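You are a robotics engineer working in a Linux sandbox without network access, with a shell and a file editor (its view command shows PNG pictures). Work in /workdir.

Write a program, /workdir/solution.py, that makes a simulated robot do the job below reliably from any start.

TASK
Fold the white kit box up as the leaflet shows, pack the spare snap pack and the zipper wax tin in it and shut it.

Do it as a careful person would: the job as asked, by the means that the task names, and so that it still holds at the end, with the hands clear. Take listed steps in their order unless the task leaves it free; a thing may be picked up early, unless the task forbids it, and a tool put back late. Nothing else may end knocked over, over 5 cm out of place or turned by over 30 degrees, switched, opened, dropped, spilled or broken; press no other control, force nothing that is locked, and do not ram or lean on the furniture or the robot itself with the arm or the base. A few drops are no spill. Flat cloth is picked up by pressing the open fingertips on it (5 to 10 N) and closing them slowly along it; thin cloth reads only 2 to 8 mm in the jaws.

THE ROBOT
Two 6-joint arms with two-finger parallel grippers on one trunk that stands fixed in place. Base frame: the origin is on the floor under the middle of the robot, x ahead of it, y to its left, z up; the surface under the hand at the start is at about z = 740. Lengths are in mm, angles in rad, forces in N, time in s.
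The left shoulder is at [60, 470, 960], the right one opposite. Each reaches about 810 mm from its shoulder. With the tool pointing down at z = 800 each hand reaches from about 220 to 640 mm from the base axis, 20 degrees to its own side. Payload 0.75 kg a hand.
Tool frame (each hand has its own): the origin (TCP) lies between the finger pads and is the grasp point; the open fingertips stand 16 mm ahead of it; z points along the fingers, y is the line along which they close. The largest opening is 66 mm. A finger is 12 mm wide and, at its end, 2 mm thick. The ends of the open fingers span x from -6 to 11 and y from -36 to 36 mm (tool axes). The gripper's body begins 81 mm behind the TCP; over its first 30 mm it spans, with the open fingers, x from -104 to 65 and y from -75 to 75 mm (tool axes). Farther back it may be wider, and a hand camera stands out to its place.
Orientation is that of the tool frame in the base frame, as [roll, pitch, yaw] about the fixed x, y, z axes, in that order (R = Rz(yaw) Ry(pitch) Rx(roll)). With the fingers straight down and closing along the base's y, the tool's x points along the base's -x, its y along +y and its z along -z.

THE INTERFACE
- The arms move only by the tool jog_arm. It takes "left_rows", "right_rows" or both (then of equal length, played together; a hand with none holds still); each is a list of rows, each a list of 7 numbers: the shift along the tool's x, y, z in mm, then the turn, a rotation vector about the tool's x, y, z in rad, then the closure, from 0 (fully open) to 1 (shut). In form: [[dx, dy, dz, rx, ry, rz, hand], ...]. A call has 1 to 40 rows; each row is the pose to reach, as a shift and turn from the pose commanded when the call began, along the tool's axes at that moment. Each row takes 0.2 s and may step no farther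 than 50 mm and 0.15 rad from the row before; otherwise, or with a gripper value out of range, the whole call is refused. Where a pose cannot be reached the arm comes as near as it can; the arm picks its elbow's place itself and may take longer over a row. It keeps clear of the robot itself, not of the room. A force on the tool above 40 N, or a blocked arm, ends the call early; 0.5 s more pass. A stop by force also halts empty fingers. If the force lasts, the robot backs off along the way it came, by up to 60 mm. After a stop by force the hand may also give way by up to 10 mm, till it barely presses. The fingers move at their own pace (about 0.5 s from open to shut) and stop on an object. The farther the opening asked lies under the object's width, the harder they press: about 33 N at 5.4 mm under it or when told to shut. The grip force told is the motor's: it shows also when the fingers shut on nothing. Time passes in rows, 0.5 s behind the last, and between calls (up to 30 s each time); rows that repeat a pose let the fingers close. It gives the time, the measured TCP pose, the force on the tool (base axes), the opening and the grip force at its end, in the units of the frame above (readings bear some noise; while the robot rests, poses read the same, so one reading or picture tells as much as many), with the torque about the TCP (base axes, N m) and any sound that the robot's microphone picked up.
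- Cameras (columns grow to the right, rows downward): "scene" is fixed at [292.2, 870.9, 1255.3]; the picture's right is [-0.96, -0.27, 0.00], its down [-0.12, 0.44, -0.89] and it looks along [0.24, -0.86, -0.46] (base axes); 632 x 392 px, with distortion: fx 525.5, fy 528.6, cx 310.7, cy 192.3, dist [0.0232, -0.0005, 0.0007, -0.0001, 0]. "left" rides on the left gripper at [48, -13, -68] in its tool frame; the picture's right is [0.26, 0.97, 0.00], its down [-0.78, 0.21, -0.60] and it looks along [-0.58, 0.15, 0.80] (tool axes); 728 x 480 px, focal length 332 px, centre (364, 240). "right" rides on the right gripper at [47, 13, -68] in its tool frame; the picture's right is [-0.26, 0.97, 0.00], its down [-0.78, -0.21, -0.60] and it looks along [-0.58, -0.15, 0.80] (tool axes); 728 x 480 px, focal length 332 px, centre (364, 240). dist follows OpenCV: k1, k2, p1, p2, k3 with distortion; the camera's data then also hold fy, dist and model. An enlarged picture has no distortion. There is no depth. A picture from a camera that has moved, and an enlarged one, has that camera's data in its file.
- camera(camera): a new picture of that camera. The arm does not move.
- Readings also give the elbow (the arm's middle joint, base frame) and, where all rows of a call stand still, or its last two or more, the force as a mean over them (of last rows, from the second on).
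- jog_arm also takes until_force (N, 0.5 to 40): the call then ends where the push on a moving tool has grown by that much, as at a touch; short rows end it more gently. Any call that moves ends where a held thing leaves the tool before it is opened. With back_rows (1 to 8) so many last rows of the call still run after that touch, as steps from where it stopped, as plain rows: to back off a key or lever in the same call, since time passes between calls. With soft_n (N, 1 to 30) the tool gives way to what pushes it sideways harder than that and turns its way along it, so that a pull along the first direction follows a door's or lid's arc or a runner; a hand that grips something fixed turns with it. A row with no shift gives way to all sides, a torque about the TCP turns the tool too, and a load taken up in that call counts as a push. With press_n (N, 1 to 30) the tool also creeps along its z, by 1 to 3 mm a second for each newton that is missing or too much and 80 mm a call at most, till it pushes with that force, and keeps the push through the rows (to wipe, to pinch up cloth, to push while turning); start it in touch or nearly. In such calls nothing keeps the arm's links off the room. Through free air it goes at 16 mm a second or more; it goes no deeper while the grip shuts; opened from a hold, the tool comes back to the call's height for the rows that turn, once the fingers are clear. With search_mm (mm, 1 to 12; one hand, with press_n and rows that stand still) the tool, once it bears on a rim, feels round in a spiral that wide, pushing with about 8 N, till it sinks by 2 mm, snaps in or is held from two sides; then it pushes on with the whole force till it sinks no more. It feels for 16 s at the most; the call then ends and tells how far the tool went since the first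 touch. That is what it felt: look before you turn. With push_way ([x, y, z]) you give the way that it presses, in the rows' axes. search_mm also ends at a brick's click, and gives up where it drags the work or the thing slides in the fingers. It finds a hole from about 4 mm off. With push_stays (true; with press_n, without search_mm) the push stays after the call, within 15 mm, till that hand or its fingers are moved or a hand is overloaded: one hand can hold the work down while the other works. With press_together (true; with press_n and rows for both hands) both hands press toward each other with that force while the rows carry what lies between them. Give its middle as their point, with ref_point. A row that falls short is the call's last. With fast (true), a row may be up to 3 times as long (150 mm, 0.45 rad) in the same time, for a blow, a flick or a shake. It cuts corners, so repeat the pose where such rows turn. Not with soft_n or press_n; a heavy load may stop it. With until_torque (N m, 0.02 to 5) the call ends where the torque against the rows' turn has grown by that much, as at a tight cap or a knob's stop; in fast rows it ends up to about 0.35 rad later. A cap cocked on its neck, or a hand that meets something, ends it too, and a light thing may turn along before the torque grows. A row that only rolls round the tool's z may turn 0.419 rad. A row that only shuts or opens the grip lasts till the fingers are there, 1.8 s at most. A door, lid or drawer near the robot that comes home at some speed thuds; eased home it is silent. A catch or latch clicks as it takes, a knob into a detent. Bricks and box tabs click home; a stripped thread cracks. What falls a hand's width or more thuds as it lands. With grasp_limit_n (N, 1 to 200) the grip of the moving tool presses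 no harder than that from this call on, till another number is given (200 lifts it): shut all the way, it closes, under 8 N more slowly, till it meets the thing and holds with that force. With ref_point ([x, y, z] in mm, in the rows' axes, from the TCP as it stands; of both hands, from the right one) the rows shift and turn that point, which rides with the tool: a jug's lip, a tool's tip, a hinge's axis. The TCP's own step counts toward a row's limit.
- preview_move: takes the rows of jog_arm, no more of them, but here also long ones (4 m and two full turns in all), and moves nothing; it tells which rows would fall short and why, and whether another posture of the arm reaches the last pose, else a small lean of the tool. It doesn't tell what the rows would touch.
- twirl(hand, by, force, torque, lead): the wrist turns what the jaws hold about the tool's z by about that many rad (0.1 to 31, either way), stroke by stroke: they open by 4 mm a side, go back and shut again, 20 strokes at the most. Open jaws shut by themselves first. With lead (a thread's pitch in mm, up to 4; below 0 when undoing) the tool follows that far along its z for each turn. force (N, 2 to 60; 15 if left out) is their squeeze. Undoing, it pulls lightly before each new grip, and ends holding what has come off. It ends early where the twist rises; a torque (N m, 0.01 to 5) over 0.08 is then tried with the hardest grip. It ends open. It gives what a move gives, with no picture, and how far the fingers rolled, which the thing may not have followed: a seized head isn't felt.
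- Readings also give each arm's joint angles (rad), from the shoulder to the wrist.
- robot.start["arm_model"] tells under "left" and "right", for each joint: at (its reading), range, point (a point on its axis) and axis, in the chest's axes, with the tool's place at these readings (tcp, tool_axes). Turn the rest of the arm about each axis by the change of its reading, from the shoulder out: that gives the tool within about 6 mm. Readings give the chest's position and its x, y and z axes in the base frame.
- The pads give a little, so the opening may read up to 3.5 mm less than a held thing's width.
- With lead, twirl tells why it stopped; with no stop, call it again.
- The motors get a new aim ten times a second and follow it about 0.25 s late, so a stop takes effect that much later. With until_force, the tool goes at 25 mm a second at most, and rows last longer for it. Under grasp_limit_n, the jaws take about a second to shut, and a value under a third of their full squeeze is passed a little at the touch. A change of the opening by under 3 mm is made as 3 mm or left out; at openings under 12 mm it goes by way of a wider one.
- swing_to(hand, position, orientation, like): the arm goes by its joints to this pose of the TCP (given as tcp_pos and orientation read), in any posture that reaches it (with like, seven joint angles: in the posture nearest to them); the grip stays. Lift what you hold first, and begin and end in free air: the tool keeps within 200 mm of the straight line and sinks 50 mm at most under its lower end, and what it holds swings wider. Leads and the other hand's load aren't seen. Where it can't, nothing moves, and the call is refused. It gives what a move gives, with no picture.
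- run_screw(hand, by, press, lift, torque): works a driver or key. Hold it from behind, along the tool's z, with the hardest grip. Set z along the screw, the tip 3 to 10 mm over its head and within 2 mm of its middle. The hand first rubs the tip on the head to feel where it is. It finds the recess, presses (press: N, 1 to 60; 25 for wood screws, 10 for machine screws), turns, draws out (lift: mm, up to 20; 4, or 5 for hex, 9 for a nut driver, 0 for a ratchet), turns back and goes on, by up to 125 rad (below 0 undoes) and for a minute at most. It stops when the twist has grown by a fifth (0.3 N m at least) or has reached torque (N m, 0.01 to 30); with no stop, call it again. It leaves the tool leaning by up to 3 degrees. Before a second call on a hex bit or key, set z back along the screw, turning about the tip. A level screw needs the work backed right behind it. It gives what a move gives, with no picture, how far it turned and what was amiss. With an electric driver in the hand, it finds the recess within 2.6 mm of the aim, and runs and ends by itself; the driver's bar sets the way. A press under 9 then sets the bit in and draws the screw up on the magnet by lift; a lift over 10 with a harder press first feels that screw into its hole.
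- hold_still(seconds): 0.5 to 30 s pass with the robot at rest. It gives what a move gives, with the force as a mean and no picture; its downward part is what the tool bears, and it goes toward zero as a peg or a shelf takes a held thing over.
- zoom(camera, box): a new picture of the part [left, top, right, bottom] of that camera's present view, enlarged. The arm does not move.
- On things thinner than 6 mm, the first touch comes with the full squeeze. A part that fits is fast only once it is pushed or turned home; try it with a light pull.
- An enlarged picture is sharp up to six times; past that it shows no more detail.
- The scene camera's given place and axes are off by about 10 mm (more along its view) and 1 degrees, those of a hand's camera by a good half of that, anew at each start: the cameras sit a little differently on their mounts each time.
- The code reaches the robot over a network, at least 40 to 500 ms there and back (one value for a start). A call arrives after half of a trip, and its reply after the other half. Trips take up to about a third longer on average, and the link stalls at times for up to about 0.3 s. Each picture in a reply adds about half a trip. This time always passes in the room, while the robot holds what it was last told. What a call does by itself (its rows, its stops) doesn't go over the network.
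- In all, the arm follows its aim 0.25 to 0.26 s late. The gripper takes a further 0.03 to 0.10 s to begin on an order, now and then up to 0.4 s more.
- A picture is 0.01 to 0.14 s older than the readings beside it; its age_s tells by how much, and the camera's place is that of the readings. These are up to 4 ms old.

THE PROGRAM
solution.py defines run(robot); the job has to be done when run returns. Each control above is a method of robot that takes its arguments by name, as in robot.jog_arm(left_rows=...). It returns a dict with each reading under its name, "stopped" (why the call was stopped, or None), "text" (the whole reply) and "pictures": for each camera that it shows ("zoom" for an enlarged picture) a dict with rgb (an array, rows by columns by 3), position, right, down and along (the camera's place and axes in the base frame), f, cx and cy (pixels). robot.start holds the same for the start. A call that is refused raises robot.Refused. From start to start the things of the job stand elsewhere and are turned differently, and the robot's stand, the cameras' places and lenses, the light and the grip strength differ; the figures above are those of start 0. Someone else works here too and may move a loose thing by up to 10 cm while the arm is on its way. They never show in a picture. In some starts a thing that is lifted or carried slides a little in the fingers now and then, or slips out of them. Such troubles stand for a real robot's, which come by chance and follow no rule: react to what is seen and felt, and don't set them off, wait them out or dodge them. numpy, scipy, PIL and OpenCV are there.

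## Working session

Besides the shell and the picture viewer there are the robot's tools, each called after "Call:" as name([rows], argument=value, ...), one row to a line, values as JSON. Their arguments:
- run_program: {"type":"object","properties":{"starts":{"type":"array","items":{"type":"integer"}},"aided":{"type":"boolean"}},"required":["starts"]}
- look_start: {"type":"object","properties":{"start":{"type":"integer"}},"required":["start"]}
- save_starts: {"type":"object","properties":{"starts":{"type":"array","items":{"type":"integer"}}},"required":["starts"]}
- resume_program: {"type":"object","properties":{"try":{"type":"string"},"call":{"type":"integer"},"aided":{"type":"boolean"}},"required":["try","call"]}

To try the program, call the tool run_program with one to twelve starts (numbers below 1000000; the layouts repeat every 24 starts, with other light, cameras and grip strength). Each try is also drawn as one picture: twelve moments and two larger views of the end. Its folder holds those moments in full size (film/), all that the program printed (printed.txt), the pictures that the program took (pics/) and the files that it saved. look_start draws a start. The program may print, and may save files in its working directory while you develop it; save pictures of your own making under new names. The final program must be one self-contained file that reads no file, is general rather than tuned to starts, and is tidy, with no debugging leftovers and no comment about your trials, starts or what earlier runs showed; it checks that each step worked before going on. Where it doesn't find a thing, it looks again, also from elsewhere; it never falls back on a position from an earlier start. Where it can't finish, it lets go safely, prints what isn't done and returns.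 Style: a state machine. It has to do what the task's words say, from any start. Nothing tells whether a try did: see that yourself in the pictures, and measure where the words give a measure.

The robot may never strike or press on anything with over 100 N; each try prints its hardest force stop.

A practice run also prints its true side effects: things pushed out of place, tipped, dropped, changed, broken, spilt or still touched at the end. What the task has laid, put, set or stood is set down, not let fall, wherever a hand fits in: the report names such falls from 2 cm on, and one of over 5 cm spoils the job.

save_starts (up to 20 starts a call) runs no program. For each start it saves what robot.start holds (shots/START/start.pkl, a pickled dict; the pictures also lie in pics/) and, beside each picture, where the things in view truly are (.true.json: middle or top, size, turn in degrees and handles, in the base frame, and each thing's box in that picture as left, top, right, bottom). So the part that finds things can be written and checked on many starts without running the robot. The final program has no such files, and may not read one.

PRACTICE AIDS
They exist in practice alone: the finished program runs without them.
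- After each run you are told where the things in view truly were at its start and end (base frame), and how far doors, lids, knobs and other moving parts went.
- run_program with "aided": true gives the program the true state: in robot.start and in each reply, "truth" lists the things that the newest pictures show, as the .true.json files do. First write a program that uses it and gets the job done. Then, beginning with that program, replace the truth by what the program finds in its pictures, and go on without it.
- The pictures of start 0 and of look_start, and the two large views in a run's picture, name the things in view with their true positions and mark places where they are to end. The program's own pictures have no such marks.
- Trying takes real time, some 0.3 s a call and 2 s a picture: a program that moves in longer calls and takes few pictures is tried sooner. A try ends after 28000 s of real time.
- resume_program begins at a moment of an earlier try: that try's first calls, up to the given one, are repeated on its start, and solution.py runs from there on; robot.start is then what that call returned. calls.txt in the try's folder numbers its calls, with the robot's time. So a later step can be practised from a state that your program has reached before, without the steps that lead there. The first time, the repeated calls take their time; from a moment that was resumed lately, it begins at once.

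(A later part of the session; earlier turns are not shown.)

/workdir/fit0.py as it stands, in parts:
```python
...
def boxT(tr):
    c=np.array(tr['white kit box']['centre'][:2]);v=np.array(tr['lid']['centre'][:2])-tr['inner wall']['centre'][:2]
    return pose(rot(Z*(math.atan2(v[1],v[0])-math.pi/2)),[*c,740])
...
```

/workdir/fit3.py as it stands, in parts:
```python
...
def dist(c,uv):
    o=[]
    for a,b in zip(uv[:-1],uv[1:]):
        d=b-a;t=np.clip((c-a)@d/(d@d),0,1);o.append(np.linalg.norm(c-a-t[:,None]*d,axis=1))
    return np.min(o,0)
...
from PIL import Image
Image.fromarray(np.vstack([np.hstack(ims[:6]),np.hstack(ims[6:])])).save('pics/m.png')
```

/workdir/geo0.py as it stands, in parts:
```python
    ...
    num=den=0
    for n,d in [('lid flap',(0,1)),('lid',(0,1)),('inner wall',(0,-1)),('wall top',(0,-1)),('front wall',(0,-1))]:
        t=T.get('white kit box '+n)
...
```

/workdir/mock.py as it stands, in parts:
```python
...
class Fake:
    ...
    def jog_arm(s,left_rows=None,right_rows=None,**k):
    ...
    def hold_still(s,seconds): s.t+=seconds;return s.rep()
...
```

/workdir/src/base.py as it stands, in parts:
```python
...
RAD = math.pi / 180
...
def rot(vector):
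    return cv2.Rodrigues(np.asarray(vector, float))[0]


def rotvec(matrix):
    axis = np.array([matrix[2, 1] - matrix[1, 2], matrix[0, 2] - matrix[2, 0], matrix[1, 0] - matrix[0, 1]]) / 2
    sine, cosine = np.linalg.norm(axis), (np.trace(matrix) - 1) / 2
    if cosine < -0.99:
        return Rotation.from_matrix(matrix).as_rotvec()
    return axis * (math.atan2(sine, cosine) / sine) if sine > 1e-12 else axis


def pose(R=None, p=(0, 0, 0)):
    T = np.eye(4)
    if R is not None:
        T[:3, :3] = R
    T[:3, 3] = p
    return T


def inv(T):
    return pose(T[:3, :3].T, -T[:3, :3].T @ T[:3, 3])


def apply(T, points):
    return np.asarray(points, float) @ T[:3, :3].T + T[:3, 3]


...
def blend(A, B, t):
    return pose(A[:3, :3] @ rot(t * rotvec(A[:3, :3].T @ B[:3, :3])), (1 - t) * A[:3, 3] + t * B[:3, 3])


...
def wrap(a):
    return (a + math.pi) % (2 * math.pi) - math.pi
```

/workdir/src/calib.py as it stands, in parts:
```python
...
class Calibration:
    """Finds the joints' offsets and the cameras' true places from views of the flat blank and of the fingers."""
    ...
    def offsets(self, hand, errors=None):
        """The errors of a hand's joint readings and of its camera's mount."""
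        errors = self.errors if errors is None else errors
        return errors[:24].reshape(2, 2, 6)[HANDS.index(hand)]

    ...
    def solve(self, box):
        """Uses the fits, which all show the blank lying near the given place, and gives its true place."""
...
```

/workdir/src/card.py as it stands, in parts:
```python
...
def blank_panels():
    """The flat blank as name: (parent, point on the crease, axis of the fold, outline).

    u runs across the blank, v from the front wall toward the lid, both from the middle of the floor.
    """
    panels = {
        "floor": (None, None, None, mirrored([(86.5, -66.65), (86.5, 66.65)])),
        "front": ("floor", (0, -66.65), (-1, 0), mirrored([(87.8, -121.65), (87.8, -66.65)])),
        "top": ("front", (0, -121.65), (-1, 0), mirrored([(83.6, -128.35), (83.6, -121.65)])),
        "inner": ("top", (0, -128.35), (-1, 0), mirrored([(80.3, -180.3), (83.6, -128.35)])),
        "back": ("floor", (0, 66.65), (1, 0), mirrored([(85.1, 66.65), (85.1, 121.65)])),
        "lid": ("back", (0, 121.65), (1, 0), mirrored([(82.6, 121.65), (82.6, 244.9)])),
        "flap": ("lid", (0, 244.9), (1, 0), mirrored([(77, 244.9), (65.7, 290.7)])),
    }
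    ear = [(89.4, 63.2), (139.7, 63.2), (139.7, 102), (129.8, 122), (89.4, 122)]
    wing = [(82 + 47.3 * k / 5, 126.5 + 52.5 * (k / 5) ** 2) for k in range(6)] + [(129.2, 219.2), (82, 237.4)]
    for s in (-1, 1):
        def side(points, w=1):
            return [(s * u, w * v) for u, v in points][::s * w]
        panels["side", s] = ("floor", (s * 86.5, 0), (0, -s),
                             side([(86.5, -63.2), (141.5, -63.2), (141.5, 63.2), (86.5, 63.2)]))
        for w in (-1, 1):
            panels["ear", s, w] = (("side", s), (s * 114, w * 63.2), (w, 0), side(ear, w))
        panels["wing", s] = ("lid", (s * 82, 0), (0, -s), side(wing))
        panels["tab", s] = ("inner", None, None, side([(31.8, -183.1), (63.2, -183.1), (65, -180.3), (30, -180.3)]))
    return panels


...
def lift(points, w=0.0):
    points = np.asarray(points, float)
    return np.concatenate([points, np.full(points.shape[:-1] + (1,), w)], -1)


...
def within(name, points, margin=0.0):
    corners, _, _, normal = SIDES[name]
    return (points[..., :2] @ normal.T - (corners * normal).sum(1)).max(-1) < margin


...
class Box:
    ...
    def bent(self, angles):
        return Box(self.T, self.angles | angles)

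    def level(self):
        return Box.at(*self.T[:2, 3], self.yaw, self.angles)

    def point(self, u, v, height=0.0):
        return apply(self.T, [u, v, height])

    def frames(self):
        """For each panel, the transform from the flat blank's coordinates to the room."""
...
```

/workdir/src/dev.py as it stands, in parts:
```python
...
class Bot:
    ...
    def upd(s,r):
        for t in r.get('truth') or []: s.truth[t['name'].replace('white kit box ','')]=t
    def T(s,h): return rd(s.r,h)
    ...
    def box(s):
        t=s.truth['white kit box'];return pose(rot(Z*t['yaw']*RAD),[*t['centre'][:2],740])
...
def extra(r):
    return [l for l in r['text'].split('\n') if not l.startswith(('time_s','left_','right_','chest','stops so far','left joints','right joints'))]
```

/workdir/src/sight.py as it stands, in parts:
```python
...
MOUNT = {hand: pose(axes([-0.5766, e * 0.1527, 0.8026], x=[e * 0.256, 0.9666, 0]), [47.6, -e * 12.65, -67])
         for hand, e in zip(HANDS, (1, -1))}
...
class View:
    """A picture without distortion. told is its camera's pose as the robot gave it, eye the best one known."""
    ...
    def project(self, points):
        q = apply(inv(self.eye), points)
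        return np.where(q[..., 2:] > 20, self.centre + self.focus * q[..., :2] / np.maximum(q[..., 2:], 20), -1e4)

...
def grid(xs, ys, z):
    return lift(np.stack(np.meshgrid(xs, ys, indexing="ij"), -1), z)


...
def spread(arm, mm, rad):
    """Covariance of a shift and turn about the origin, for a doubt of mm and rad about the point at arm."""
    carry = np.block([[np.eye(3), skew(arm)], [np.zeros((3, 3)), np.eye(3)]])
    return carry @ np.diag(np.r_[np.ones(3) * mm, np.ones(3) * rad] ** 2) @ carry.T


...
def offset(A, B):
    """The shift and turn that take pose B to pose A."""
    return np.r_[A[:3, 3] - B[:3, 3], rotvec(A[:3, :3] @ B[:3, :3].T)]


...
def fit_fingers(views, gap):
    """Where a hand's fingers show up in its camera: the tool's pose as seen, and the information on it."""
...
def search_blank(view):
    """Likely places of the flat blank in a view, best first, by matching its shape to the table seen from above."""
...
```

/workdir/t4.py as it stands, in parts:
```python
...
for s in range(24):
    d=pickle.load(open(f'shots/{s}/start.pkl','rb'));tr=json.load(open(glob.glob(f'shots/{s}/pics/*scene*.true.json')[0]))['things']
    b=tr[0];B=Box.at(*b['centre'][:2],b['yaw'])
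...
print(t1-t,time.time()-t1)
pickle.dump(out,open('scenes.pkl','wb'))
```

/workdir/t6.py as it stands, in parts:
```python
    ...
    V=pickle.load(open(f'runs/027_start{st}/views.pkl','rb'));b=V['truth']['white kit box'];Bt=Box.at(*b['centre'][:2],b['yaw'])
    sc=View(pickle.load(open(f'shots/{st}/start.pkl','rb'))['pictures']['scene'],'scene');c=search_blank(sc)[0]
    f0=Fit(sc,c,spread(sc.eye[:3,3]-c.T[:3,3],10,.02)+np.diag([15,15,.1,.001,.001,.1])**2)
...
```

```bash
cd /workdir && cat > src/motion.py <<'E'
from base import *
# ---8<---
# ---------------------------------------------------------------- arms

HANDS = ("left", "right")
OTHER = {"left": "right", "right": "left"}
SHOULDER = {"left": np.array([60.0, 470, 960]), "right": np.array([60.0, -470, 960])}
UPPER_ARM, FOREARM, WRIST, ELBOW_OFFSET = 305.9, 300.0, 199.8, 0.1965
JOINT_LOW = np.array([-3.05, -1.7, 0.035, -3.05, -1.833, -3.05])
JOINT_HIGH = np.array([3.05, 1.222, 3.107, 3.05, 2.199, 3.05])
STIFFNESS = np.array([43, 265, 227, 10, 37, 10]) * 1000.0
TIP = 16.0
OPEN = 66.0


def joints(hand, T):
    """Joint angles that put the tool at T (elbow up), stretched out where T is too far."""
    R = T[:3, :3]
    w = T[:3, 3] - WRIST * R[:, 2] - SHOULDER[hand]
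    azimuth, radius = math.atan2(w[1], w[0]), math.hypot(w[0], w[1])
    d = min(max(math.hypot(radius, w[2]), 50), UPPER_ARM + FOREARM - 1e-6)
    bend = math.acos((d * d - UPPER_ARM ** 2 - FOREARM ** 2) / (2 * UPPER_ARM * FOREARM))
    lean = math.atan2(radius, w[2]) - math.atan2(FOREARM * math.sin(bend), UPPER_ARM + FOREARM * math.cos(bend))
    M = (rot(Z * azimuth) @ rot(Y * (lean + bend))).T @ R
    return np.array([azimuth, lean - ELBOW_OFFSET, bend + ELBOW_OFFSET, math.atan2(M[1, 2], M[0, 2]),
                     math.acos(min(max(M[2, 2], -1), 1)), math.atan2(M[2, 1], -M[2, 0])])


def chain(hand, q):
    """The axis of each joint, a point on it, and the tool's pose."""
    links = (0 * Z, rot(Y * ELBOW_OFFSET) @ Z * UPPER_ARM, FOREARM * Z, 0 * Z, 0 * Z, WRIST * Z)
    R, p, directions, points = np.eye(3), SHOULDER[hand], [], []
    for angle, axis, link in zip(q, (Z, Y, Y, Z, Y, Z), links):
        directions.append(R @ axis)
        points.append(p)
        R = R @ rot(axis * angle)
        p = p + R @ link
    return np.array(directions), np.array(points), pose(R, p)


def forward(hand, q):
    return chain(hand, q)[2]


def tip_of(T):
    return apply(T, TIP * Z)


def trailing(hand, T):
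    """How far each joint trails its command by friction, when turning forward and when turning back."""
    radius = np.linalg.norm((T[:3, 3] - SHOULDER[hand])[:2])
    return (np.array([-3.5, 2, -2.5, -5, -4.5, -5]) / 1000,
            np.array([3.2, 6.7 + 0.072 * radius, 15.3, 5, 5, 5]) / 1000)


class Step:
    """A pose for the tool, with the opening of its fingers and the force that their tips are to push with."""

    def __init__(self, T, gap=None, push=(0, 0, 0)):
        self.T, self.gap, self.push = T, gap, np.array(push, float)

    def toward(self, other, t):
        return Step(blend(self.T, other.T, t), (1 - t) * self.gap + t * other.gap, (1 - t) * self.push + t * other.push)

    def shifted(self, shift):
        return Step(pose(p=shift) @ self.T, self.gap)


class Arm:
    """Keeps track of one arm's command and leads it by the offsets, friction and softness of its joints."""

    def __init__(self, hand, reading):
        self.hand = hand
        self.offset = np.zeros(6)
        self.read(reading)
        self.aim = Step(self.told, self.gap)
        self.push = np.zeros(3)

    def read(self, reading):
        R = Rotation.from_euler("xyz", reading[self.hand + "_orientation"]).as_matrix()
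        self.told = pose(R, reading[self.hand + "_tcp_pos"])
        self.q = joints(self.hand, self.told)
        self.gap = reading[self.hand + "_finger_gap"]
        self.force = np.array(reading[self.hand + "_ft_force"], float)

    @property
    def now(self):
        return forward(self.hand, self.q + self.offset)

    @property
    def tip(self):
        return tip_of(self.now)

    @property
    def step(self):
        return Step(self.now, self.aim.gap, self.push)

    def spare(self, T):
        """How far (rad) the arm is at T from its nearest limit or dead point; negative if T is out of reach."""
        q = joints(self.hand, T)
        told = q - self.offset
        return min((told - JOINT_LOW).min(), (JOINT_HIGH - told).min(), min(q[4], told[4]) - 0.2,
                   min(q[2], told[2]) - ELBOW_OFFSET - 0.2)

    def loaded(self, step):
        """The joint readings that the motors have to aim at for a step, friction aside."""
        q = joints(self.hand, step.T)
        if step.push.any():
            directions, points, _ = chain(self.hand, q)
            q = q + np.cross(directions, tip_of(step.T) - points) @ step.push / STIFFNESS
        return q - self.offset

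    def lead(self, steps):
        """Commands that make the tool pass through the steps."""
        last = self.loaded(self.step)
        lag = wrap(last - joints(self.hand, self.aim.T))
        self.way = np.zeros(6)
        commands = []
        for step in steps:
            q = self.loaded(step)
            change = wrap(q - last)
            moved = np.abs(change) > 0.0015
            self.way[moved] = np.sign(change[moved])
            last = np.where(moved, q, last)
            ahead, back = trailing(self.hand, step.T)
            lag = np.where(self.way > 0, ahead, np.where(self.way < 0, back, lag))
            commands.append(Step(forward(self.hand, q - lag), step.gap))
        self.push = steps[-1].push
        return commands

    def relearn(self):
        """After a move through free air, the reading tells where the command must lie."""
        ahead, back = trailing(self.hand, self.told)
        lag = np.clip(wrap(self.q - joints(self.hand, self.aim.T)), ahead, back)
        lag = np.where(self.way > 0, ahead, np.where(self.way < 0, back, lag))
        self.aim = Step(forward(self.hand, self.q - lag), self.aim.gap)


def between(paths, mm, rad):
    """Fills in equally long lists of steps so that no hand goes farther than mm or rad at a time."""
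    filled = {hand: [] for hand in paths}
    for i in range(1, len(next(iter(paths.values())))):
        count = 1
        for path in paths.values():
            a, b = path[i - 1], path[i]
            D = inv(a.T) @ b.T
            count = max(count, math.ceil(np.linalg.norm(D[:3, 3]) / mm), math.ceil(np.linalg.norm(b.push - a.push) / 4),
                        math.ceil(np.linalg.norm(rotvec(D[:3, :3])) / rad))
        for hand, path in paths.items():
            filled[hand] += [path[i - 1].toward(path[i], (k + 1) / count) for k in range(count)]
    return filled


class Arms:
    def __init__(self, robot):
        self.robot = robot
        self.arm = {hand: Arm(hand, robot.start) for hand in HANDS}
        self.take(robot.start)

    def __getitem__(self, hand):
        return self.arm[hand]

    def take(self, reply):
        self.reply = reply
        for hand, arm in self.arm.items():
            if hand + "_tcp_pos" in reply:
                arm.read(reply)
        return reply

    def send(self, commands, **options):
        """Plays commands; returns False if the robot stopped early."""
        commands = between({hand: [self[hand].aim] + path for hand, path in commands.items()}, 48, 0.145)
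        for first in range(0, len(next(iter(commands.values()))), 40):
            rows = {}
            for hand, path in commands.items():
                rows[hand + "_rows"] = []
                for step in path[first:first + 40]:
                    D = inv(self[hand].aim.T) @ step.T
                    row = [*D[:3, 3], *rotvec(D[:3, :3]), np.clip(1 - step.gap / OPEN, 0, 1)]
                    rows[hand + "_rows"].append([float(value) for value in row])
                self[hand].aim = step
            self.take(self.robot.jog_arm(**rows, **options))
            if self.reply["stopped"]:
                for hand in commands:
                    self[hand].aim, self[hand].push = Step(self[hand].told, self[hand].aim.gap), np.zeros(3)
                return False
        return True

    def move(self, speed, free=False, **paths):
        """Moves the tools through their lists of steps, at speed in mm/s; free says that they end touching nothing."""
        paths = {hand: [self[hand].step] + path for hand, path in paths.items()}
        wanted = between(paths, speed * 0.2, min(0.12, 0.02 + speed * 0.001))
        done = self.send({hand: self[hand].lead(path) for hand, path in wanted.items()})
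        if done and free:
            for hand in paths:
                self[hand].relearn()
        return done

    def place(self, speed, within=1.5, **paths):
        """A move through free air that is corrected until the fingertips are read at their goal."""
        done = self.move(speed, True, **paths)
        for _ in range(2):
            paths = {hand: path[-1:] for hand, path in paths.items()
                     if np.linalg.norm(self[hand].tip - tip_of(path[-1].T)) > within}
            if not done or not paths:
                break
            done = self.move(speed, True, **paths)
        return done

    def grip(self, hand, gap, **options):
        return self.send({hand: [Step(self[hand].aim.T, gap)]}, **options)

    def wait(self, seconds):
        self.take(self.robot.hold_still(seconds=seconds))
E
cat > src/space.py <<'E'
from calib import *
from scipy.spatial import ConvexHull
import functools, itertools
# ---8<---
# ---------------------------------------------------------------- the hands' shape and the room they need

STAND = (205.0, 880.0)


def block(*spans):
    return np.array(list(itertools.product(*spans)), float)


def thinned(points, cell):
    return points[np.unique(np.round(points / cell), axis=0, return_index=True)[1]]


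@functools.cache
def hand_shape(hand, gap):
    """A hand as convex parts, in its tool frame: points on their surface, their planes, and each part's first plane."""
    finger = np.vstack([block(x, y, [TIP - depth]) for depth, x, y in (
        (0, (-3, 8), (0, 2)), (62, (-26, 30), (4.5, 26)), (72, (-26, 30), (5, 27.5)), (97, (-18, 22), (6, 27.5)))])
    eye = MOUNT[hand][1, 3]
    parts = [(finger + Y * gap / 2) * [1, s, 1] for s in (-1, 1)] + [
        block((-20, 22), (-75, 75), (-103, -75)), block((-35, 35), (-45, 45), (-104, -96)),
        block((40, 66), (eye - 13, eye + 13), (-90, -63)), block((-38, 25), (-28, 28), (-230, -104)),
        np.vstack([block((-108, -60), (-22, 22), (-135, -90)), block((-60, -20), (-12, 12), (-150, -125))])]
    points, planes = [], []
    for part in parts:
        hull = ConvexHull(part)
        planes.append(np.unique(hull.equations.round(4), axis=0))
        for a, b, c in part[hull.simplices]:
            n = int(max(map(np.linalg.norm, (b - a, c - a, c - b))) / 8) + 1
            points += [a + (b - a) * i / n + (c - a) * j / n for i in range(n + 1) for j in range(n + 1 - i)]
    return np.vstack(parts + [thinned(np.array(points), 10)]), np.vstack(planes), np.cumsum([0] + list(map(len, planes)))[:-1]


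def hand_points(hand, step):
    return apply(step.T, hand_shape(hand, 6 * round(step.gap / 6))[0])


def swept(hand, steps):
    """Points that fill the room which a hand passes through."""
    return thinned(np.vstack([hand_points(hand, step) for step in steps[:1] + between({hand: steps}, 20, 0.2)[hand]]), 9)


def clearance(hand, step, points):
    """About how far the points are from the hand, up to 60 mm."""
    _, planes, firsts = hand_shape(hand, 6 * round(step.gap / 6))
    points = apply(inv(step.T), points)
    points = points[(np.abs(points - [-20, 0, -105]) < [150, 135, 185]).all(1)]
    if not len(points):
        return 60.0
    return min(60.0, np.maximum.reduceat(points @ planes[:, :3].T + planes[:, 3], firsts, axis=1).max(0, initial=-99).size
               and np.maximum.reduceat(points @ planes[:, :3].T + planes[:, 3], firsts, axis=1).min())


def panel_points(name):
    corners, lengths, along, _ = SIDES[name]
    rim = [corner + t * d for corner, length, t in zip(corners, lengths, along) for d in np.arange(0, length, 5)]
    face = grid(*(np.arange(low + 5, high, 10) for low, high in zip(corners.min(0), corners.max(0))), 0).reshape(-1, 3)
    return np.vstack([lift(rim), face[within(name, face)]])


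PANEL_POINTS = {name: panel_points(name) for name in PANELS}


def standing(box, without=()):
    """Points on the parts of the box that rise from the table."""
    points = np.vstack([apply(T, PANEL_POINTS[name]) for name, T in box.frames().items() if name not in without])
    return points[points[:, 2] > TABLE + 8]


def pointing(heading, pitch, roll):
    """The tool's axes when it points along the heading, pitch degrees downward; at roll 0 its camera is underneath."""
    return rot(Z * heading * RAD) @ rot(Y * (90 + pitch) * RAD) @ rot(Z * roll * RAD)


def holding(R, local, point):
    """The pose with axes R that brings a point of the tool to a point in the room."""
    return pose(R, np.asarray(point, float) - R @ np.asarray(local, float))


def fingertip(R, point):
    """The shut fingers, resting with their lowest corner at the point's height."""
    low = (block((-3, 8), (-2, 2), [0]) @ R.T)
    return Step(holding(R, TIP * Z + R.T @ low[low[:, 2] < low[:, 2].min() + 0.6].mean(0), point), 0.0)


def blade(R, point, gap=OPEN):
    """The open hand with the tip of its lower finger at the point."""
    return Step(holding(R, [2.5, -math.copysign(gap / 2 + 1, R[2, 1]), TIP], point), gap)


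def heading_of(vector):
    return math.atan2(vector[1], vector[0]) / RAD
E
python - <<'E'
s=open('/workdir/src/space.py').read()
a=s.index("    return min(60.0, np.maximum.reduceat(points");b=s.index("def panel_points")
s=s[:a]+"    return min(60.0, np.maximum.reduceat(points @ planes[:, :3].T + planes[:, 3], firsts, axis=1).min())\n\n\n"+s[b:]
open('/workdir/src/space.py','w').write(s)
E
cat > src/room.py <<'E'
from space import *
from scipy import ndimage
# ---8<---
# ---------------------------------------------------------------- the table

class Room:
    """The free strip of the table, between its near edge and whatever stands at its back."""

    def __init__(self, view, box):
        cell = 3.0
        points = grid(np.arange(0, 950, cell), np.arange(-520, 700, cell), TABLE)
        colours, seen = view.colours(points)
        flat = apply(inv(box.T), points)
        card = np.any([within(name, flat, 6) for name in PANELS], 0)
        logs = np.log(colours + 8)
        look = np.stack([logs[..., 0] - logs[..., 2], logs[..., 0] - logs[..., 1], logs.mean(-1)], -1)
        around = ndimage.binary_dilation(card, iterations=14) & ~card & seen
        unlike = look - np.median(look[around], 0)
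        wood = np.exp(-0.5 * ((unlike / [0.14, 0.08, 0.4]) ** 2).sum(-1))
        middle = box.point(0, 50)[:2]
        usable = seen & ~card & (np.linalg.norm(points[..., :2] - middle, axis=-1) < 450)
        best = -np.inf
        for angle in np.arange(-70, 70.1, 1.0) * RAD:
            inward = np.array([math.cos(angle), math.sin(angle)])
            bins = (((points[usable][:, :2] - middle) @ inward + 450) / cell).astype(int)
            count = np.bincount(bins, minlength=300)
            mean = np.bincount(bins, wood[usable], 300) / np.maximum(count, 40)
            rise = sum(np.roll(mean, -k) - np.roll(mean, k + 1) for k in (0, 0, 1, 1, 2, 3, 5, 8))[50:140]
            if rise.max() > best:
                best, self.inward = rise.max(), inward
                self.edge = middle @ inward + (rise.argmax() + 50) * cell - 450
        depth = self.depth(points)
        pale = seen & ~card & (unlike[..., 0] < -0.25) & (unlike[..., 2] > -0.15) & (depth > self.depth(middle))
        pale = ndimage.binary_opening(pale, np.ones((3, 3))) & (np.linalg.norm(points[..., :2] - middle, axis=-1) < 420)
        labels, _ = ndimage.label(pale)
        large = np.bincount(labels.ravel())[labels] * cell ** 2 > 5000
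        self.back = np.percentile(depth[pale & large], 0.1) if (pale & large).any() else 400.0

    def depth(self, points):
        """How far in from the table's edge the points lie."""
        return np.asarray(points)[..., :2] @ self.inward - self.edge
E
cat > t5.py <<'E'
import sys; sys.path.insert(0,'src')
from room import *
import pickle
from PIL import Image
S=pickle.load(open('scenes.pkl','rb'));T=[];rooms={}
for s in range(24):
    d=pickle.load(open(f'shots/{s}/start.pkl','rb'));v=View(d['pictures']['scene'],'scene');v.eye=S[s][0]
    R=Room(v,Box(S[s][1]));print(s,round(heading_of(R.inward)),round(R.edge),round(R.back),end=' | ');rooms[s]=R
    r=4.4;xs=np.arange(800,130,-r);ys=np.arange(520,-400,-r);G=grid(xs,ys,TABLE);im,ok=v.colours(G);im=(im*ok[...,None]).astype('u1').copy()
    D=R.depth(G);im[np.abs(D)<r/2]=(0,255,0);im[np.abs(D-R.back)<r/2]=(255,0,0)
    cv2.putText(im,str(s),(3,14),0,.5,(0,255,0),2);T.append(im)
Image.fromarray(np.vstack([np.hstack(T[i:i+6]) for i in range(0,24,6)])).save('pics/m.png');pickle.dump(rooms,open('rooms.pkl','wb'))
E
time python t5.py
```

```text
0 0 310 365 | 1 0 260 340 | 2 0 260 376 | 3 0 261 354 | 4 0 175 446 | 5 0 258 366 | 6 -1 258 359 | 7 0 258 360 | 8 0 258 363 | 9 0 256 377 | 10 0 310 400 | 11 1 260 363 | 12 0 253 374 | 13 0 260 400 | 14 44 312 337 | 15 0 264 360 | 16 0 261 348 | 17 0 306 351 | 18 -58 -120 297 | 19 0 255 369 | 20 0 306 378 | 21 0 308 373 | 22 0 258 363 | 23 0 256 380 | 
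real	0m11.367s
user	0m11.001s
sys	0m0.439s
```

View /workdir/pics/m.png

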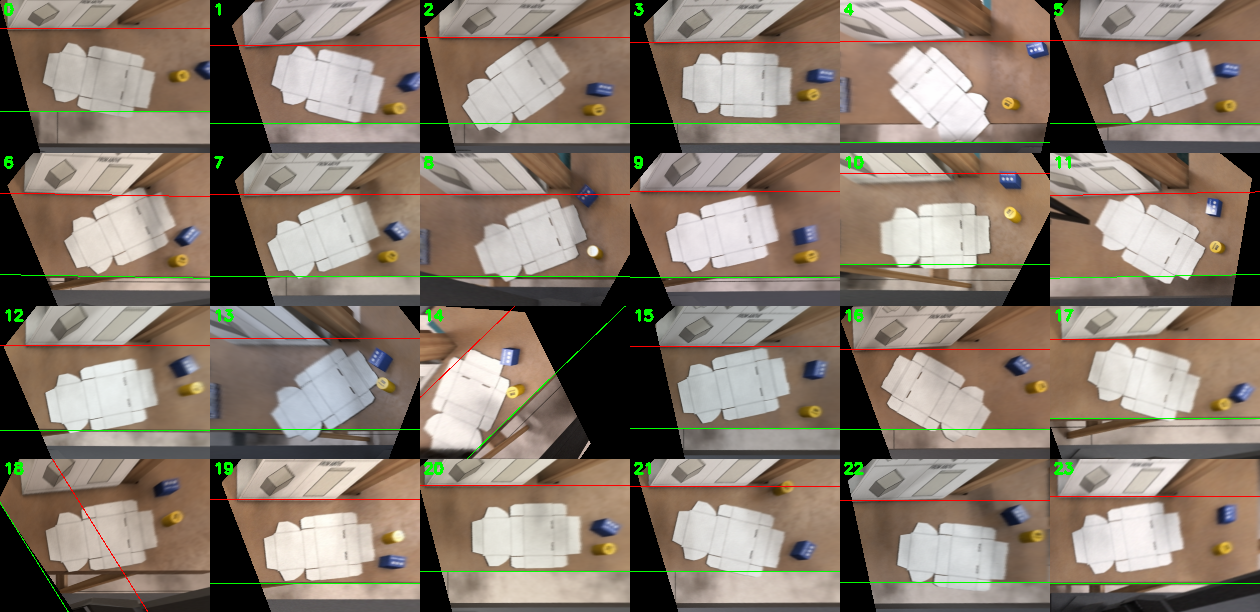

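```bash
cd /workdir && cat > src/rig.py <<'E'
from room import *
# ---8<---
# ---------------------------------------------------------------- moving and looking

HOLD = 8.0


class Stuck(Exception):
    """A step cannot be done, or did not work."""


class Rig(Arms):
    """The two arms and the cameras, with what is known of the table and the box."""

    room = None

    # -- looking

    def picture(self, camera):
        picture = self.take(self.robot.camera(camera=camera))["pictures"][camera]
        view = View(picture, camera, self[camera].q if camera in HANDS else None)
        view.eye = self.calibration.eye(view)
        return view

    def close_up(self, points, margin=25):
        """An enlarged picture of the points from the scene camera."""
        self.scene.eye = self.calibration.eye(self.scene)
        pixels = self.scene.project(points)
        low, high = pixels.min(0) - margin, pixels.max(0) + margin
        frame = np.r_[low, high].clip(0, np.tile(self.scene.size, 2))
        view = View(self.take(self.robot.zoom(camera="scene", box=[int(c) for c in frame]))["pictures"]["zoom"], "scene")
        view.eye = self.calibration.eye(view)
        return view

    def viewpoints(self, hand, count):
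        """Poses that show the flat blank to a hand's camera from very different postures of the arm."""
        poses = []
        for u, v, far, turn, pitch, roll in itertools.product(
                (-40, 40), (-50, 50, 130), (220, 300), (-60, -30, 0, 30, 60), (55, 70, 85), (0, 90, -90, 180)):
            target = self.box.point(u, v)
            R = pointing(heading_of(target - SHOULDER[hand]) + turn, pitch, roll)
            T = holding(R, apply(MOUNT[hand], far * Z), target)
            if (R @ MOUNT[hand][:3, 2])[2] < -0.65 and tip_of(T)[2] > TABLE + 95 and self[hand].spare(T) > 0.12:
                if self.roomy(hand, Step(T, OPEN), 45) and 0 < tip_of(T)[1] * np.sign(SHOULDER[hand][1]) + 90:
                    poses.append((joints(hand, T), T))
        chosen = [min(poses, key=lambda p: np.linalg.norm(p[0] - self[hand].q))]
        while len(chosen) < count:
            chosen.append(max(poses, key=lambda p: min(np.linalg.norm((p[0] - c[0]) * [3, 2, 2, 1, 1, 0.5]) for c in chosen)))
        return [Step(T, OPEN) for _, T in chosen]

    def fit_blank(self, view, box, mm):
        doubt = spread(view.eye[:3, 3] - box.T[:3, 3], 10, 0.04) + np.diag([15, 15, 0.1, 0.001, 0.001, 0.05]) ** 2
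        return Fit(view, box, doubt, mm=mm)

    def calibrate(self):
        self.scene = View(self.robot.start["pictures"]["scene"], "scene")
        self.calibration = calibration = Calibration(self.scene)
        guess = search_blank(self.scene)[0]
        calibration.fits = [self.fit_blank(self.scene, guess, 25)]
        self.box = calibration.solve(guess)
        self.scene.eye = calibration.eye(self.scene)
        self.room = Room(self.scene, self.box)
        self.park(*HANDS)
        calibration.fits = [self.fit_blank(self.close_up(self.box.corners()), self.box, 10)]
        for hand in HANDS:
            views = []
            for step in self.viewpoints(hand, 5):
                self.travel(**{hand: step})
                views.append(self.picture(hand))
                fit = self.fit_blank(views[-1], self.box, 50)
                if fit.share > 0.7 and fit.count > 90:
                    calibration.fits.append(fit)
                    self.box = calibration.solve(self.box)
            calibration.fingers[hand] = fit_fingers(views, self[hand].gap)[:2]
            self.park(hand)
        self.box = calibration.solve(self.box)
        for hand in HANDS:
            self[hand].offset = calibration.offsets(hand)[0]
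        self.scene.eye = calibration.eye(self.scene)
        self.room = Room(self.scene, self.box)

    # -- moving through free air

    def roomy(self, hand, step, margin=8):
        """Whether the hand keeps off the table, the robot's stand and what stands behind the box."""
        points = apply(step.T, hand_shape(hand, 6 * round(step.gap / 6))[0][:88])
        if points[32:, 2].min() < TABLE + margin or ((points[:, 0] < STAND[0]) & (points[:, 2] < STAND[1])).any():
            return False
        return self.room.depth(points).max() < self.room.back - margin

    def allowed(self, hand, steps):
        return all(self[hand].spare(step.T) > 0 and self.roomy(hand, step) for step in steps)

    def above(self, hand, step):
        """The same pose, high enough to pass over the box."""
        height = max(self.box.corners()[:, 2].max(), TABLE + 25) + 25
        return step.shifted(Z * max(0, height - hand_points(hand, step)[:, 2].min()))

    def route(self, hand, start, goal, count):
        """A way that is even in joint angles, which keeps the wrist in its posture, and that does not dip."""
        a, b = joints(hand, start.T), joints(hand, goal.T)
        steps = [Step(forward(hand, a + (b - a) * t), goal.gap) for t in np.linspace(0, 1, count + 1)[1:-1]]
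        return [self.above(hand, step) for step in steps] + [goal]

    def travel(self, **goals):
        count = max(math.ceil(np.abs(joints(hand, goal.T) - joints(hand, self[hand].now)).max() / 0.09)
                    for hand, goal in goals.items()) + 1
        if not self.move(220, True, **{hand: self.route(hand, self[hand].step, goal, count) for hand, goal in goals.items()}):
            raise Stuck("an arm was stopped on its way")

    def rise(self, *hands):
        self.move(120, True, **{hand: [self.above(hand, self[hand].step.shifted(Z))] for hand in hands})

    def park(self, *hands):
        self.rise(*hands)
        self.travel(**{hand: Step(holding(pointing(-e * 45, 80, 0), TIP * Z, [330, e * 200, 980]), OPEN)
                       for hand, e in zip(HANDS, (1, -1)) if hand in hands})

    def approach(self, **goals):
        """Goes over the box to the goals and down to them."""
        self.rise(*goals)
        self.travel(**{hand: self.above(hand, goal) for hand, goal in goals.items()})
        if not self.place(100, **{hand: [goal] for hand, goal in goals.items()}):
            raise Stuck("a hand met something on its way down")

    # -- pressing on the card

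    def press(self, force=HOLD, **steps):
        self.approach(**{hand: step.shifted(10 * Z) for hand, step in steps.items()})
        self.move(30, **{hand: [step, Step(step.T, step.gap, -force * Z)] for hand, step in steps.items()})

    def release(self, *hands):
        self.move(40, **{hand: [self[hand].step.shifted(0 * Z), self[hand].step.shifted(10 * Z)] for hand in hands})

    def holder(self, hand, spots, obstacles):
        """The best way for a hand to press on one of the spots, which are given best first."""
        options = []
        for (k, spot), turn, pitch, roll in itertools.product(
                enumerate(spots), (0, -30, 30, -60, 60), (85, 75, 66, 58, 50), (0, 90, -90, 180)):
            options.append((k * 3 + (85 - pitch) / 4 + abs(turn) / 30, spot, turn, pitch, roll))
        best = (-np.inf, None)
        for _, spot, turn, pitch, roll in sorted(options, key=lambda option: option[0]):
            if self.room.depth(spot) < 15:
                continue
            step = fingertip(pointing(heading_of(spot - SHOULDER[hand]) + turn, pitch, roll), spot)
            if self.allowed(hand, [step, step.shifted(90 * Z)]):
                room = clearance(hand, step, obstacles)
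                if room > best[0]:
                    best = (room, step)
                if room > 12:
                    break
        if best[0] < 3:
            raise Stuck("no room for the holding hand")
        return best[1]

    # -- sliding the box over the table

    def kept_on_table(self, box):
        """The box, shifted so that it keeps off the back of the table and does not tip over its edge."""
        shift = min(0, self.room.back - 14 - self.room.depth(box.corners()).max())
        shift = max(shift, 40 - self.room.depth(box.point(0, 45)))
        return Box(pose(p=lift(self.room.inward) * shift) @ box.T, box.angles)

    def slide_path(self, goal):
        pivot = pose(p=45 * Y)
        a, b = self.box.T @ pivot, goal.T @ pivot
        count = math.ceil(max(np.linalg.norm(a[:3, 3] - b[:3, 3]) / 25, np.linalg.norm(offset(a, b)[3:]) / 0.15))
        path = [self.box]
        for t in np.linspace(0, 1, count + 1)[1:]:
            T = pose(blend(a, b, t)[:3, :3], blend(a, b, min(1, 1.6 * t))[:3, 3])
            path.append(self.kept_on_table(Box(T @ inv(pivot), self.box.angles)))
        return path

    def sliders(self, path):
        """Ways for both hands to keep a fingertip on the card while it follows the path; None if there are none."""
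        probes = [path[k] for k in sorted({round(t) for t in np.linspace(0, len(path) - 1, 4)})]
        walls = [standing(box) for box in probes]
        spots = [(u, v) for u in (-55, 0, 55) for v in (-35, 25, 95, 150, 215)]

        def steps(hand, boxes, spot, pitch, roll):
            points = [box.point(*spot, 2 * HALF_CARD) for box in boxes]
            return [fingertip(pointing(heading_of(p - SHOULDER[hand]), pitch, roll), p) for p in points]

        def options(hand):
            for spot in spots:
                if min(self.room.depth(box.point(*spot)) for box in probes) < 15:
                    continue
                for roll in (0, 90, -90, 180):
                    for pitch in (82, 72, 62, 52):
                        way = steps(hand, probes, spot, pitch, roll)
                        if self.allowed(hand, way) and all(clearance(hand, *pair) > 6 for pair in zip(way, walls)):
                            yield way, (spot, pitch, roll)
                            break

        def worth(pair):
            (_, (a, pitch_a, _)), (_, (b, pitch_b, _)) = pair
            return min(math.dist(a, b), 200) + 2 * min(pitch_a, pitch_b) + 0.5 * (pitch_a + pitch_b)
        for (left, one), (right, two) in sorted(itertools.product(*map(options, HANDS)), key=worth, reverse=True)[:400]:
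            if math.dist(one[0], two[0]) > 90 and all(clearance("left", a, hand_points("right", b)) > 18 for a, b in zip(left, right)):
                return {"left": steps("left", path, *one), "right": steps("right", path, *two)}
        return None

    def slide(self, goal):
        """One stroke toward the goal, with a fingertip of each hand on the card."""
        path = self.slide_path(goal)
        while not (ways := self.sliders(path)):
            if len(path) <= 2:
                raise Stuck("the hands cannot reach the box together")
            path = path[:max(2, len(path) * 2 // 3)]
        self.press(5, **{hand: way[0] for hand, way in ways.items()})
        self.move(60, **{hand: [Step(step.T, 0.0, -5 * Z) for step in way[1:]] for hand, way in ways.items()})
        self.release(*HANDS)
        self.box = path[-1]
        self.park(*HANDS)

    def look(self, loose=None, mm=20):
        view = self.close_up(self.box.corners())
        fit = Fit(view, self.box, np.diag([mm, mm, 0.3, 0.002, 0.002, mm / 200]) ** 2, loose, mm)
        self.box = fit.box.level()
        return fit
E
cat > src/dev3.py <<'E'
from rig import *
from dev import extra
import pickle,time,os
np.set_printoptions(precision=1,suppress=True,linewidth=200)
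NAMES={'front':'front wall','top':'wall top','inner':'inner wall','back':'back wall','lid':'lid','flap':'lid flap'}
for s,n in ((-1,'left'),(1,'right')):
    NAMES['side',s]=n+' side';NAMES['wing',s]=n+' lid wing';NAMES['ear',s,-1]=n+' front ear';NAMES['ear',s,1]=n+' back ear'
def short(k): return k if isinstance(k,str) else k[0][0]+''.join('-+'[x>0] for x in k[1:])
class DevMixin:
    truth=None;t=0;n=0;views=None;mock=False
    def take(s,r):
        super().take(r)
        if s.truth is None: s.truth={};s.views=[];s.n=-1
        s.t=r.get('time_s',s.t);s.n+=1
        for t in r.get('truth') or []: s.truth[t['name'].replace('white kit box ','')]=t
        e=[l for l in extra(r) if l.strip()] if 'text' in r else []
        if e and 'time_s' in r and len(r.get('pictures') or [])<2: print('  !',s.n,[l[:160] for l in e])
        return r
    def true_angles(s): return {k:float(s.truth[n]['now']) for k,n in NAMES.items() if n in s.truth}
    def peek(s,tag='',use=True,fit=True):
        """picture + true angles; refit pose with them"""
        view=s.close_up(np.vstack([s.box.corners(),s.box.point(0,0,110)]));A=s.true_angles()
        if use and not s.mock: s.box=s.box.bent(A)
        o=''
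        if fit and not s.mock:
            f=Fit(view,s.box.bent(A),np.diag([20,20,.3,.002,.002,.1])**2,None,20);d=offset(f.box.T,s.box.T)[[0,1,5]]/[1,1,RAD];s.box=Box(f.box.level().T,s.box.angles);o=f'moved {d} fit {f.share:.2f}'
        print(f'{tag} #{s.n} t={s.t:.0f}',' '.join(f'{short(k)}={v:.0f}' for k,v in A.items() if abs(v)>.9),o,'tilt',s.truth['white kit box']['tilt'])
        s.views.append(dict(tag=tag,rgb=view.rgb,n=s.n))
        return A
    def err(s,h,step,tag=''):
        print('   ',tag,h,'err',s[h].tip-tip_of(step.T),'F',s[h].force,'gap',s[h].gap)
    def save(s,tag):
        d={k:v for k,v in s.__dict__.items() if k not in('robot','reply','views')};pickle.dump(d,open(f'state_{tag}.pkl','wb'));print('saved',tag,'call',s.n)
    @classmethod
    def load(c,robot,path):
        s=c.__new__(c);s.__dict__.update(pickle.load(open(path,'rb')));s.robot=robot;s.views=[];s.reply=robot.start;return s
class Dev(DevMixin,Rig): pass
E
cat > solution.py <<'E'
import sys; sys.path.insert(0,'/workdir/src')
from dev3 import *
def run(robot):
    b=Dev(robot);t=time.time()
    b.calibrate();print('cal',b.t,time.time()-t,b.calibration.misfits,b.box.T[:2,3],b.box.yaw,b.room.edge,b.room.back)
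    b.save('cal')
    for i in range(3):
        goal=b.kept_on_table(Box.at(385,30,-90,b.box.angles));d=offset(goal.T,b.box.T)
        print('off',d[:2],d[5]/RAD)
        if np.linalg.norm(d[:2])<12 and abs(d[5])<.09: break
        b.slide(goal);b.peek('slid')
    b.save('A')
E
cat > mock.py <<'E'
"""kinematic dry run: python mock.py start   (pictures are those of the start; Dev.mock=True; calibrate is skipped)"""
import sys,pickle,json,glob,runpy,copy; sys.path.insert(0,'/workdir/src')
from dev3 import *
import dev3,rig
class Refused(Exception):pass
class Fake:
    Refused=Refused
    def __init__(s,n):
        d=pickle.load(open(f'/workdir/shots/{n}/start.pkl','rb'));s.pics=d['pictures']
        s.truth=json.load(open(glob.glob(f'/workdir/shots/{n}/pics/*scene*.true.json')[0]))['things']
        s.T={h:pose(Rotation.from_euler('xyz',d[h+'_orientation']).as_matrix(),d[h+'_tcp_pos']) for h in HANDS};s.gap={h:66. for h in HANDS};s.t=0;s.n=0
        s.start=dict(s.rep(),pictures=s.pics)
    def rep(s):
        r=dict(time_s=s.t,stopped=None,text='',truth=s.truth,pictures={})
        for h in HANDS:
            r.update({h+'_tcp_pos':s.T[h][:3,3].tolist(),h+'_orientation':Rotation.from_matrix(s.T[h][:3,:3]).as_euler('xyz').tolist(),h+'_finger_gap':s.gap[h],h+'_ft_force':[0,0,0],h+'_finger_force':0})
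        return r
    def jog_arm(s,left_rows=None,right_rows=None,**k):
        rows={h:r for h,r in zip(HANDS,(left_rows,right_rows)) if r};T0=dict(s.T);s.n+=1;warn={}
        N=len(next(iter(rows.values())));assert 1<=N<=40
        for i in range(N):
            for h,r in rows.items():
                T=T0[h]@pose(rot(r[i][3:6]),r[i][:3]);D=inv(s.T[h])@T;assert 0<=r[i][6]<=1
                assert np.linalg.norm(D[:3,3])<=50 and np.linalg.norm(rotvec(D[:3,:3]))<=.15
                q0=joints(h,s.T[h]);s.T[h]=T;s.gap[h]=66*(1-r[i][6]);q=joints(h,T)
                if (q<JOINT_LOW).any() or (q>JOINT_HIGH).any() or np.abs(forward(h,q)-T).max()>.5 or np.abs(q-q0).max()>.6: warn[h+' limit']=q.round(2).tolist()
                if q[4]<.12: warn[h+' singular']=q.round(2).tolist()
                p=hand_points(h,Step(T,s.gap[h]))
                if ((p[:,0]<190)&(p[:,2]<860)).any(): warn[h+' stand']=1
                if hasattr(Fake,'room') and Fake.room.depth(p).max()>Fake.room.back: warn[h+' back']=round(Fake.room.depth(p).max()-Fake.room.back)
            g=clearance('left',Step(s.T['left'],s.gap['left']),hand_points('right',Step(s.T['right'],s.gap['right'])))
            if g<warn.get('hands',5): warn['hands']=round(g,1)
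        s.t+=N*.2+.5
        if warn:
            import traceback;print('WARN call',s.n,warn,[f.name for f in traceback.extract_stack()[-7:-2]])
        return s.rep()
    def hold_still(s,seconds): s.t+=seconds;s.n+=1;return s.rep()
    def camera(s,camera): s.n+=1;return dict(stopped=None,text='taken',truth=s.truth,pictures={camera:s.pics[camera]})
    def zoom(s,camera,box): s.n+=1;return dict(stopped=None,text='taken',truth=s.truth,pictures={'zoom':s.pics[camera]})
import motion;motion.trailing=lambda h,T:(np.zeros(6),np.zeros(6));motion.STIFFNESS=motion.STIFFNESS*1e6
DevMixin.mock=True;DevMixin.save=lambda s,t:None
def load(c,robot,path):
    s=c.__new__(c);s.__dict__.update(pickle.load(open(path,'rb')));s.robot=robot;s.views=[];s.reply=robot.start;Fake.room=s.room
    for h in HANDS: robot.T[h]=s[h].told;robot.gap[h]=s[h].gap;s[h].aim=Step(s[h].told,s[h].gap)
    return s
DevMixin.load=classmethod(load)
import builtins;P=builtins.print
builtins.print=lambda *x,**k:P(*x,**k) if 'file' in k or '-v' in sys.argv or (x and str(x[0]).startswith(('WARN','#'))) else None
for n in [int(a) for a in sys.argv[1:] if a!='-v'] or [20]:
    def calibrate(s):
        s.scene=View(s.robot.start['pictures']['scene'],'scene');s.calibration=Calibration(s.scene);s.calibration.misfits=0
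        s.box=Box(pickle.load(open('/workdir/scenes.pkl','rb'))[n][1]);s.room=Fake.room=pickle.load(open('/workdir/rooms.pkl','rb'))[n];s.park(*HANDS)
        for h in HANDS:
            for st in s.viewpoints(h,5): s.travel(**{h:st})
            s.park(h)
    Rig.calibrate=calibrate
    F=Fake(n);t=time.time()
    try: runpy.run_path('/workdir/solution.py')['run'](F);P(n,'ok',F.n,'calls',round(F.t),'s; cpu',round(time.time()-t))
    except Stuck as e: P(n,'STUCK',e)
E
python mock.py 20 3 7 16 14 -v
```

```text
cal 92.10000000000004 0.47918176651000977 0 [463.   6.] 1.0 306.12737967813587 377.87262032186413
off [-83.7  24. ] -91.0
slid #30 t=111   tilt 0
off [ 0. -0.] 1.5206593526912866e-15
20 ok 30 calls 111 s; cpu 1
cal 86.2 0.37823057174682617 0 [427.   3.] -2.0 260.74497483512505 354.25502516487495
off [-116.7   27. ] -88.0
slid #29 t=105   tilt 0
off [0. 0.] -2.8508172056833588e-15
3 ok 29 calls 105 s; cpu 1
cal 91.4 0.3866918087005615 0 [447. -22.] 21.0 258.081602522735 359.918397477265
off [-133.7   52. ] -111.0
slid #29 t=111   tilt 0
off [ 0. -0.] 6.238440849611982e-15
7 ok 29 calls 111 s; cpu 1
WARN call 8 {'left back': 0} ['<module>', 'run', 'calibrate', 'travel', 'move']
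WARN call 16 {'hands': np.float64(-5.7)} ['<module>', 'run', 'calibrate', 'travel', 'move']
cal 84.60000000000002 0.3760828971862793 0 [424. 148.] 150.0 261.0 348.0
off [-119.7 -118. ] 119.99999999999999
slid #29 t=104   tilt 0
off [ 0. -0.] 1.0820571059140348e-14
16 ok 29 calls 104 s; cpu 1
WARN call 5 {'left back': 8} ['<module>', 'run', 'calibrate', 'travel', 'move']
WARN call 6 {'left back': 0} ['<module>', 'run', 'calibrate', 'travel', 'move']Traceback (most recent call last):
  File "/workdir/mock.py", line 58, in <module>
    try: runpy.run_path('/workdir/solution.py')['run'](F);P(n,'ok',F.n,'calls',round(F.t),'s; cpu',round(time.time()-t))
         ~~~~~~~~~~~~~~~~~~~~~~~~~~~~~~~~~~~~~~~~~~~~~^^^
  File "/workdir/solution.py", line 5, in run
    b.calibrate();print('cal',b.t,time.time()-t,b.calibration.misfits,b.box.T[:2,3],b.box.yaw,b.room.edge,b.room.back)
    ~~~~~~~~~~~^^
  File "/workdir/mock.py", line 54, in calibrate
    for st in s.viewpoints(h,5): s.travel(**{h:st})
              ~~~~~~~~~~~~^^^^^
  File "/workdir/src/rig.py", line 46, in viewpoints
    chosen = [min(poses, key=lambda p: np.linalg.norm(p[0] - self[hand].q))]
              ~~~^^^^^^^^^^^^^^^^^^^^^^^^^^^^^^^^^^^^^^^^^^^^^^^^^^^^^^^^^^
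ValueError: min() iterable argument is empty
```

```bash
cd /workdir && python - <<'E'
s=open('src/rig.py').read()
a=s.index("    def viewpoints");b=s.index("    def fit_blank")
s=s[:a]+'''    def viewpoints(self, hand, count):
        """Poses that show the flat blank to a hand's camera from very different postures of the arm."""
        poses, other = [], hand_points(OTHER[hand], self[OTHER[hand]].step)
        for far in (220, 300, 380, 460):
            for u, v, turn, pitch, roll in itertools.product(
                    (-40, 40), (-50, 50, 130), (-60, -30, 0, 30, 60), (55, 70, 85), (0, 60, -60, 110, -110)):
                target = self.box.point(u, v)
                R = pointing(heading_of(target - SHOULDER[hand]) + turn, pitch, roll)
                step = Step(holding(R, apply(MOUNT[hand], far * Z), target), OPEN)
                if (R @ MOUNT[hand][:3, 2])[2] < -0.6 and tip_of(step.T)[2] > TABLE + 95 and self[hand].spare(step.T) > 0.12:
                    if self.roomy(hand, step, 45) and clearance(hand, step, other) > 55:
                        poses.append((joints(hand, step.T), step))
            if far >= 300 and len(poses) > 40:
                break
        chosen = [min(poses, key=lambda p: np.linalg.norm(p[0] - self[hand].q))]
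        while len(chosen) < count:
            chosen.append(max(poses, key=lambda p: min(np.linalg.norm((p[0] - c[0]) * [3, 2, 2, 1, 1, 0.5]) for c in chosen)))
        return [step for _, step in min(itertools.permutations(chosen), key=lambda order: np.abs(np.diff(
            [self[hand].q, *(q for q, _ in order), self[hand].q], axis=0)).max(1).sum())]

'''+s[b:]
a=s.index("    def route(");b=s.index("    def rise(")
s=s[:a]+'''    def route(self, hand, start, goal, straight):
        """A way over the box that turns the wrist evenly in its joints; straight keeps the fingertips on a line."""
        a, b = joints(hand, start.T), joints(hand, goal.T)
        steps = []
        for t in np.linspace(0, 1, math.ceil(np.abs(b - a).max() / 0.1) + 2)[1:-1]:
            step = Step(forward(hand, a + (b - a) * t), goal.gap)
            steps.append(self.above(hand, step.shifted(straight * (tip_of(blend(start.T, goal.T, t)) - tip_of(step.T)))))
        return steps + [goal]

    def travel(self, **goals):
        """Takes the hands to the goals, each by the way that leaves it the most room."""
        ways = {}
        for hand, goal in goals.items():
            other, start = OTHER[hand], self[hand].step
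            taken = swept(other, [self[other].step] + ways.get(other, [goals[other]] if other in goals else []))

            def room(way):
                turns = np.abs(np.diff([joints(hand, step.T) for step in [start] + way], axis=0)).max()
                return min(25, *(clearance(hand, step, taken) for step in way)) - 50 * (
                    turns > 0.3 or not self.allowed(hand, way[:-1]))
            ways[hand] = max([self.route(hand, start, goal, straight) for straight in (1, 0.5, 0)] + [
                self.route(hand, start, PARKED[hand], 0) + self.route(hand, PARKED[hand], goal, 0)], key=room)
        count = max(map(len, ways.values()))
        if not self.move(230, True, **{hand: way + way[-1:] * (count - len(way)) for hand, way in ways.items()}):
            raise Stuck("an arm was stopped on its way")

'''+s[b:]
a=s.index("        self.travel(**{hand: Step(holding(pointing(-e");b=s.index("    def approach")
s=s[:a]+"        self.travel(**{hand: PARKED[hand] for hand in hands})\n\n"+s[b:]
s=s.replace("HOLD = 8.0\n","HOLD = 8.0\nPARKED = {hand: Step(holding(pointing(-e * 45, 80, 0), TIP * Z, [330, e * 220, 980]), OPEN) for hand, e in zip(HANDS, (1, -1))}\n")
s=s.replace("self.viewpoints(hand, 5)","self.viewpoints(hand, 4)")
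open('src/rig.py','w').write(s)
E
sed -i 's/viewpoints(h,5)/viewpoints(h,4)/' mock.py; python mock.py 20 3 7 16 14 0 1 2
```

```text
20 ok 24 calls 79 s; cpu 2
3 ok 24 calls 90 s; cpu 1
7 ok 24 calls 80 s; cpu 1
16 ok 24 calls 84 s; cpu 1
14 STUCK the hands cannot reach the box together
0 ok 23 calls 77 s; cpu 1
1 ok 25 calls 93 s; cpu 1
2 ok 24 calls 86 s; cpu 1
```

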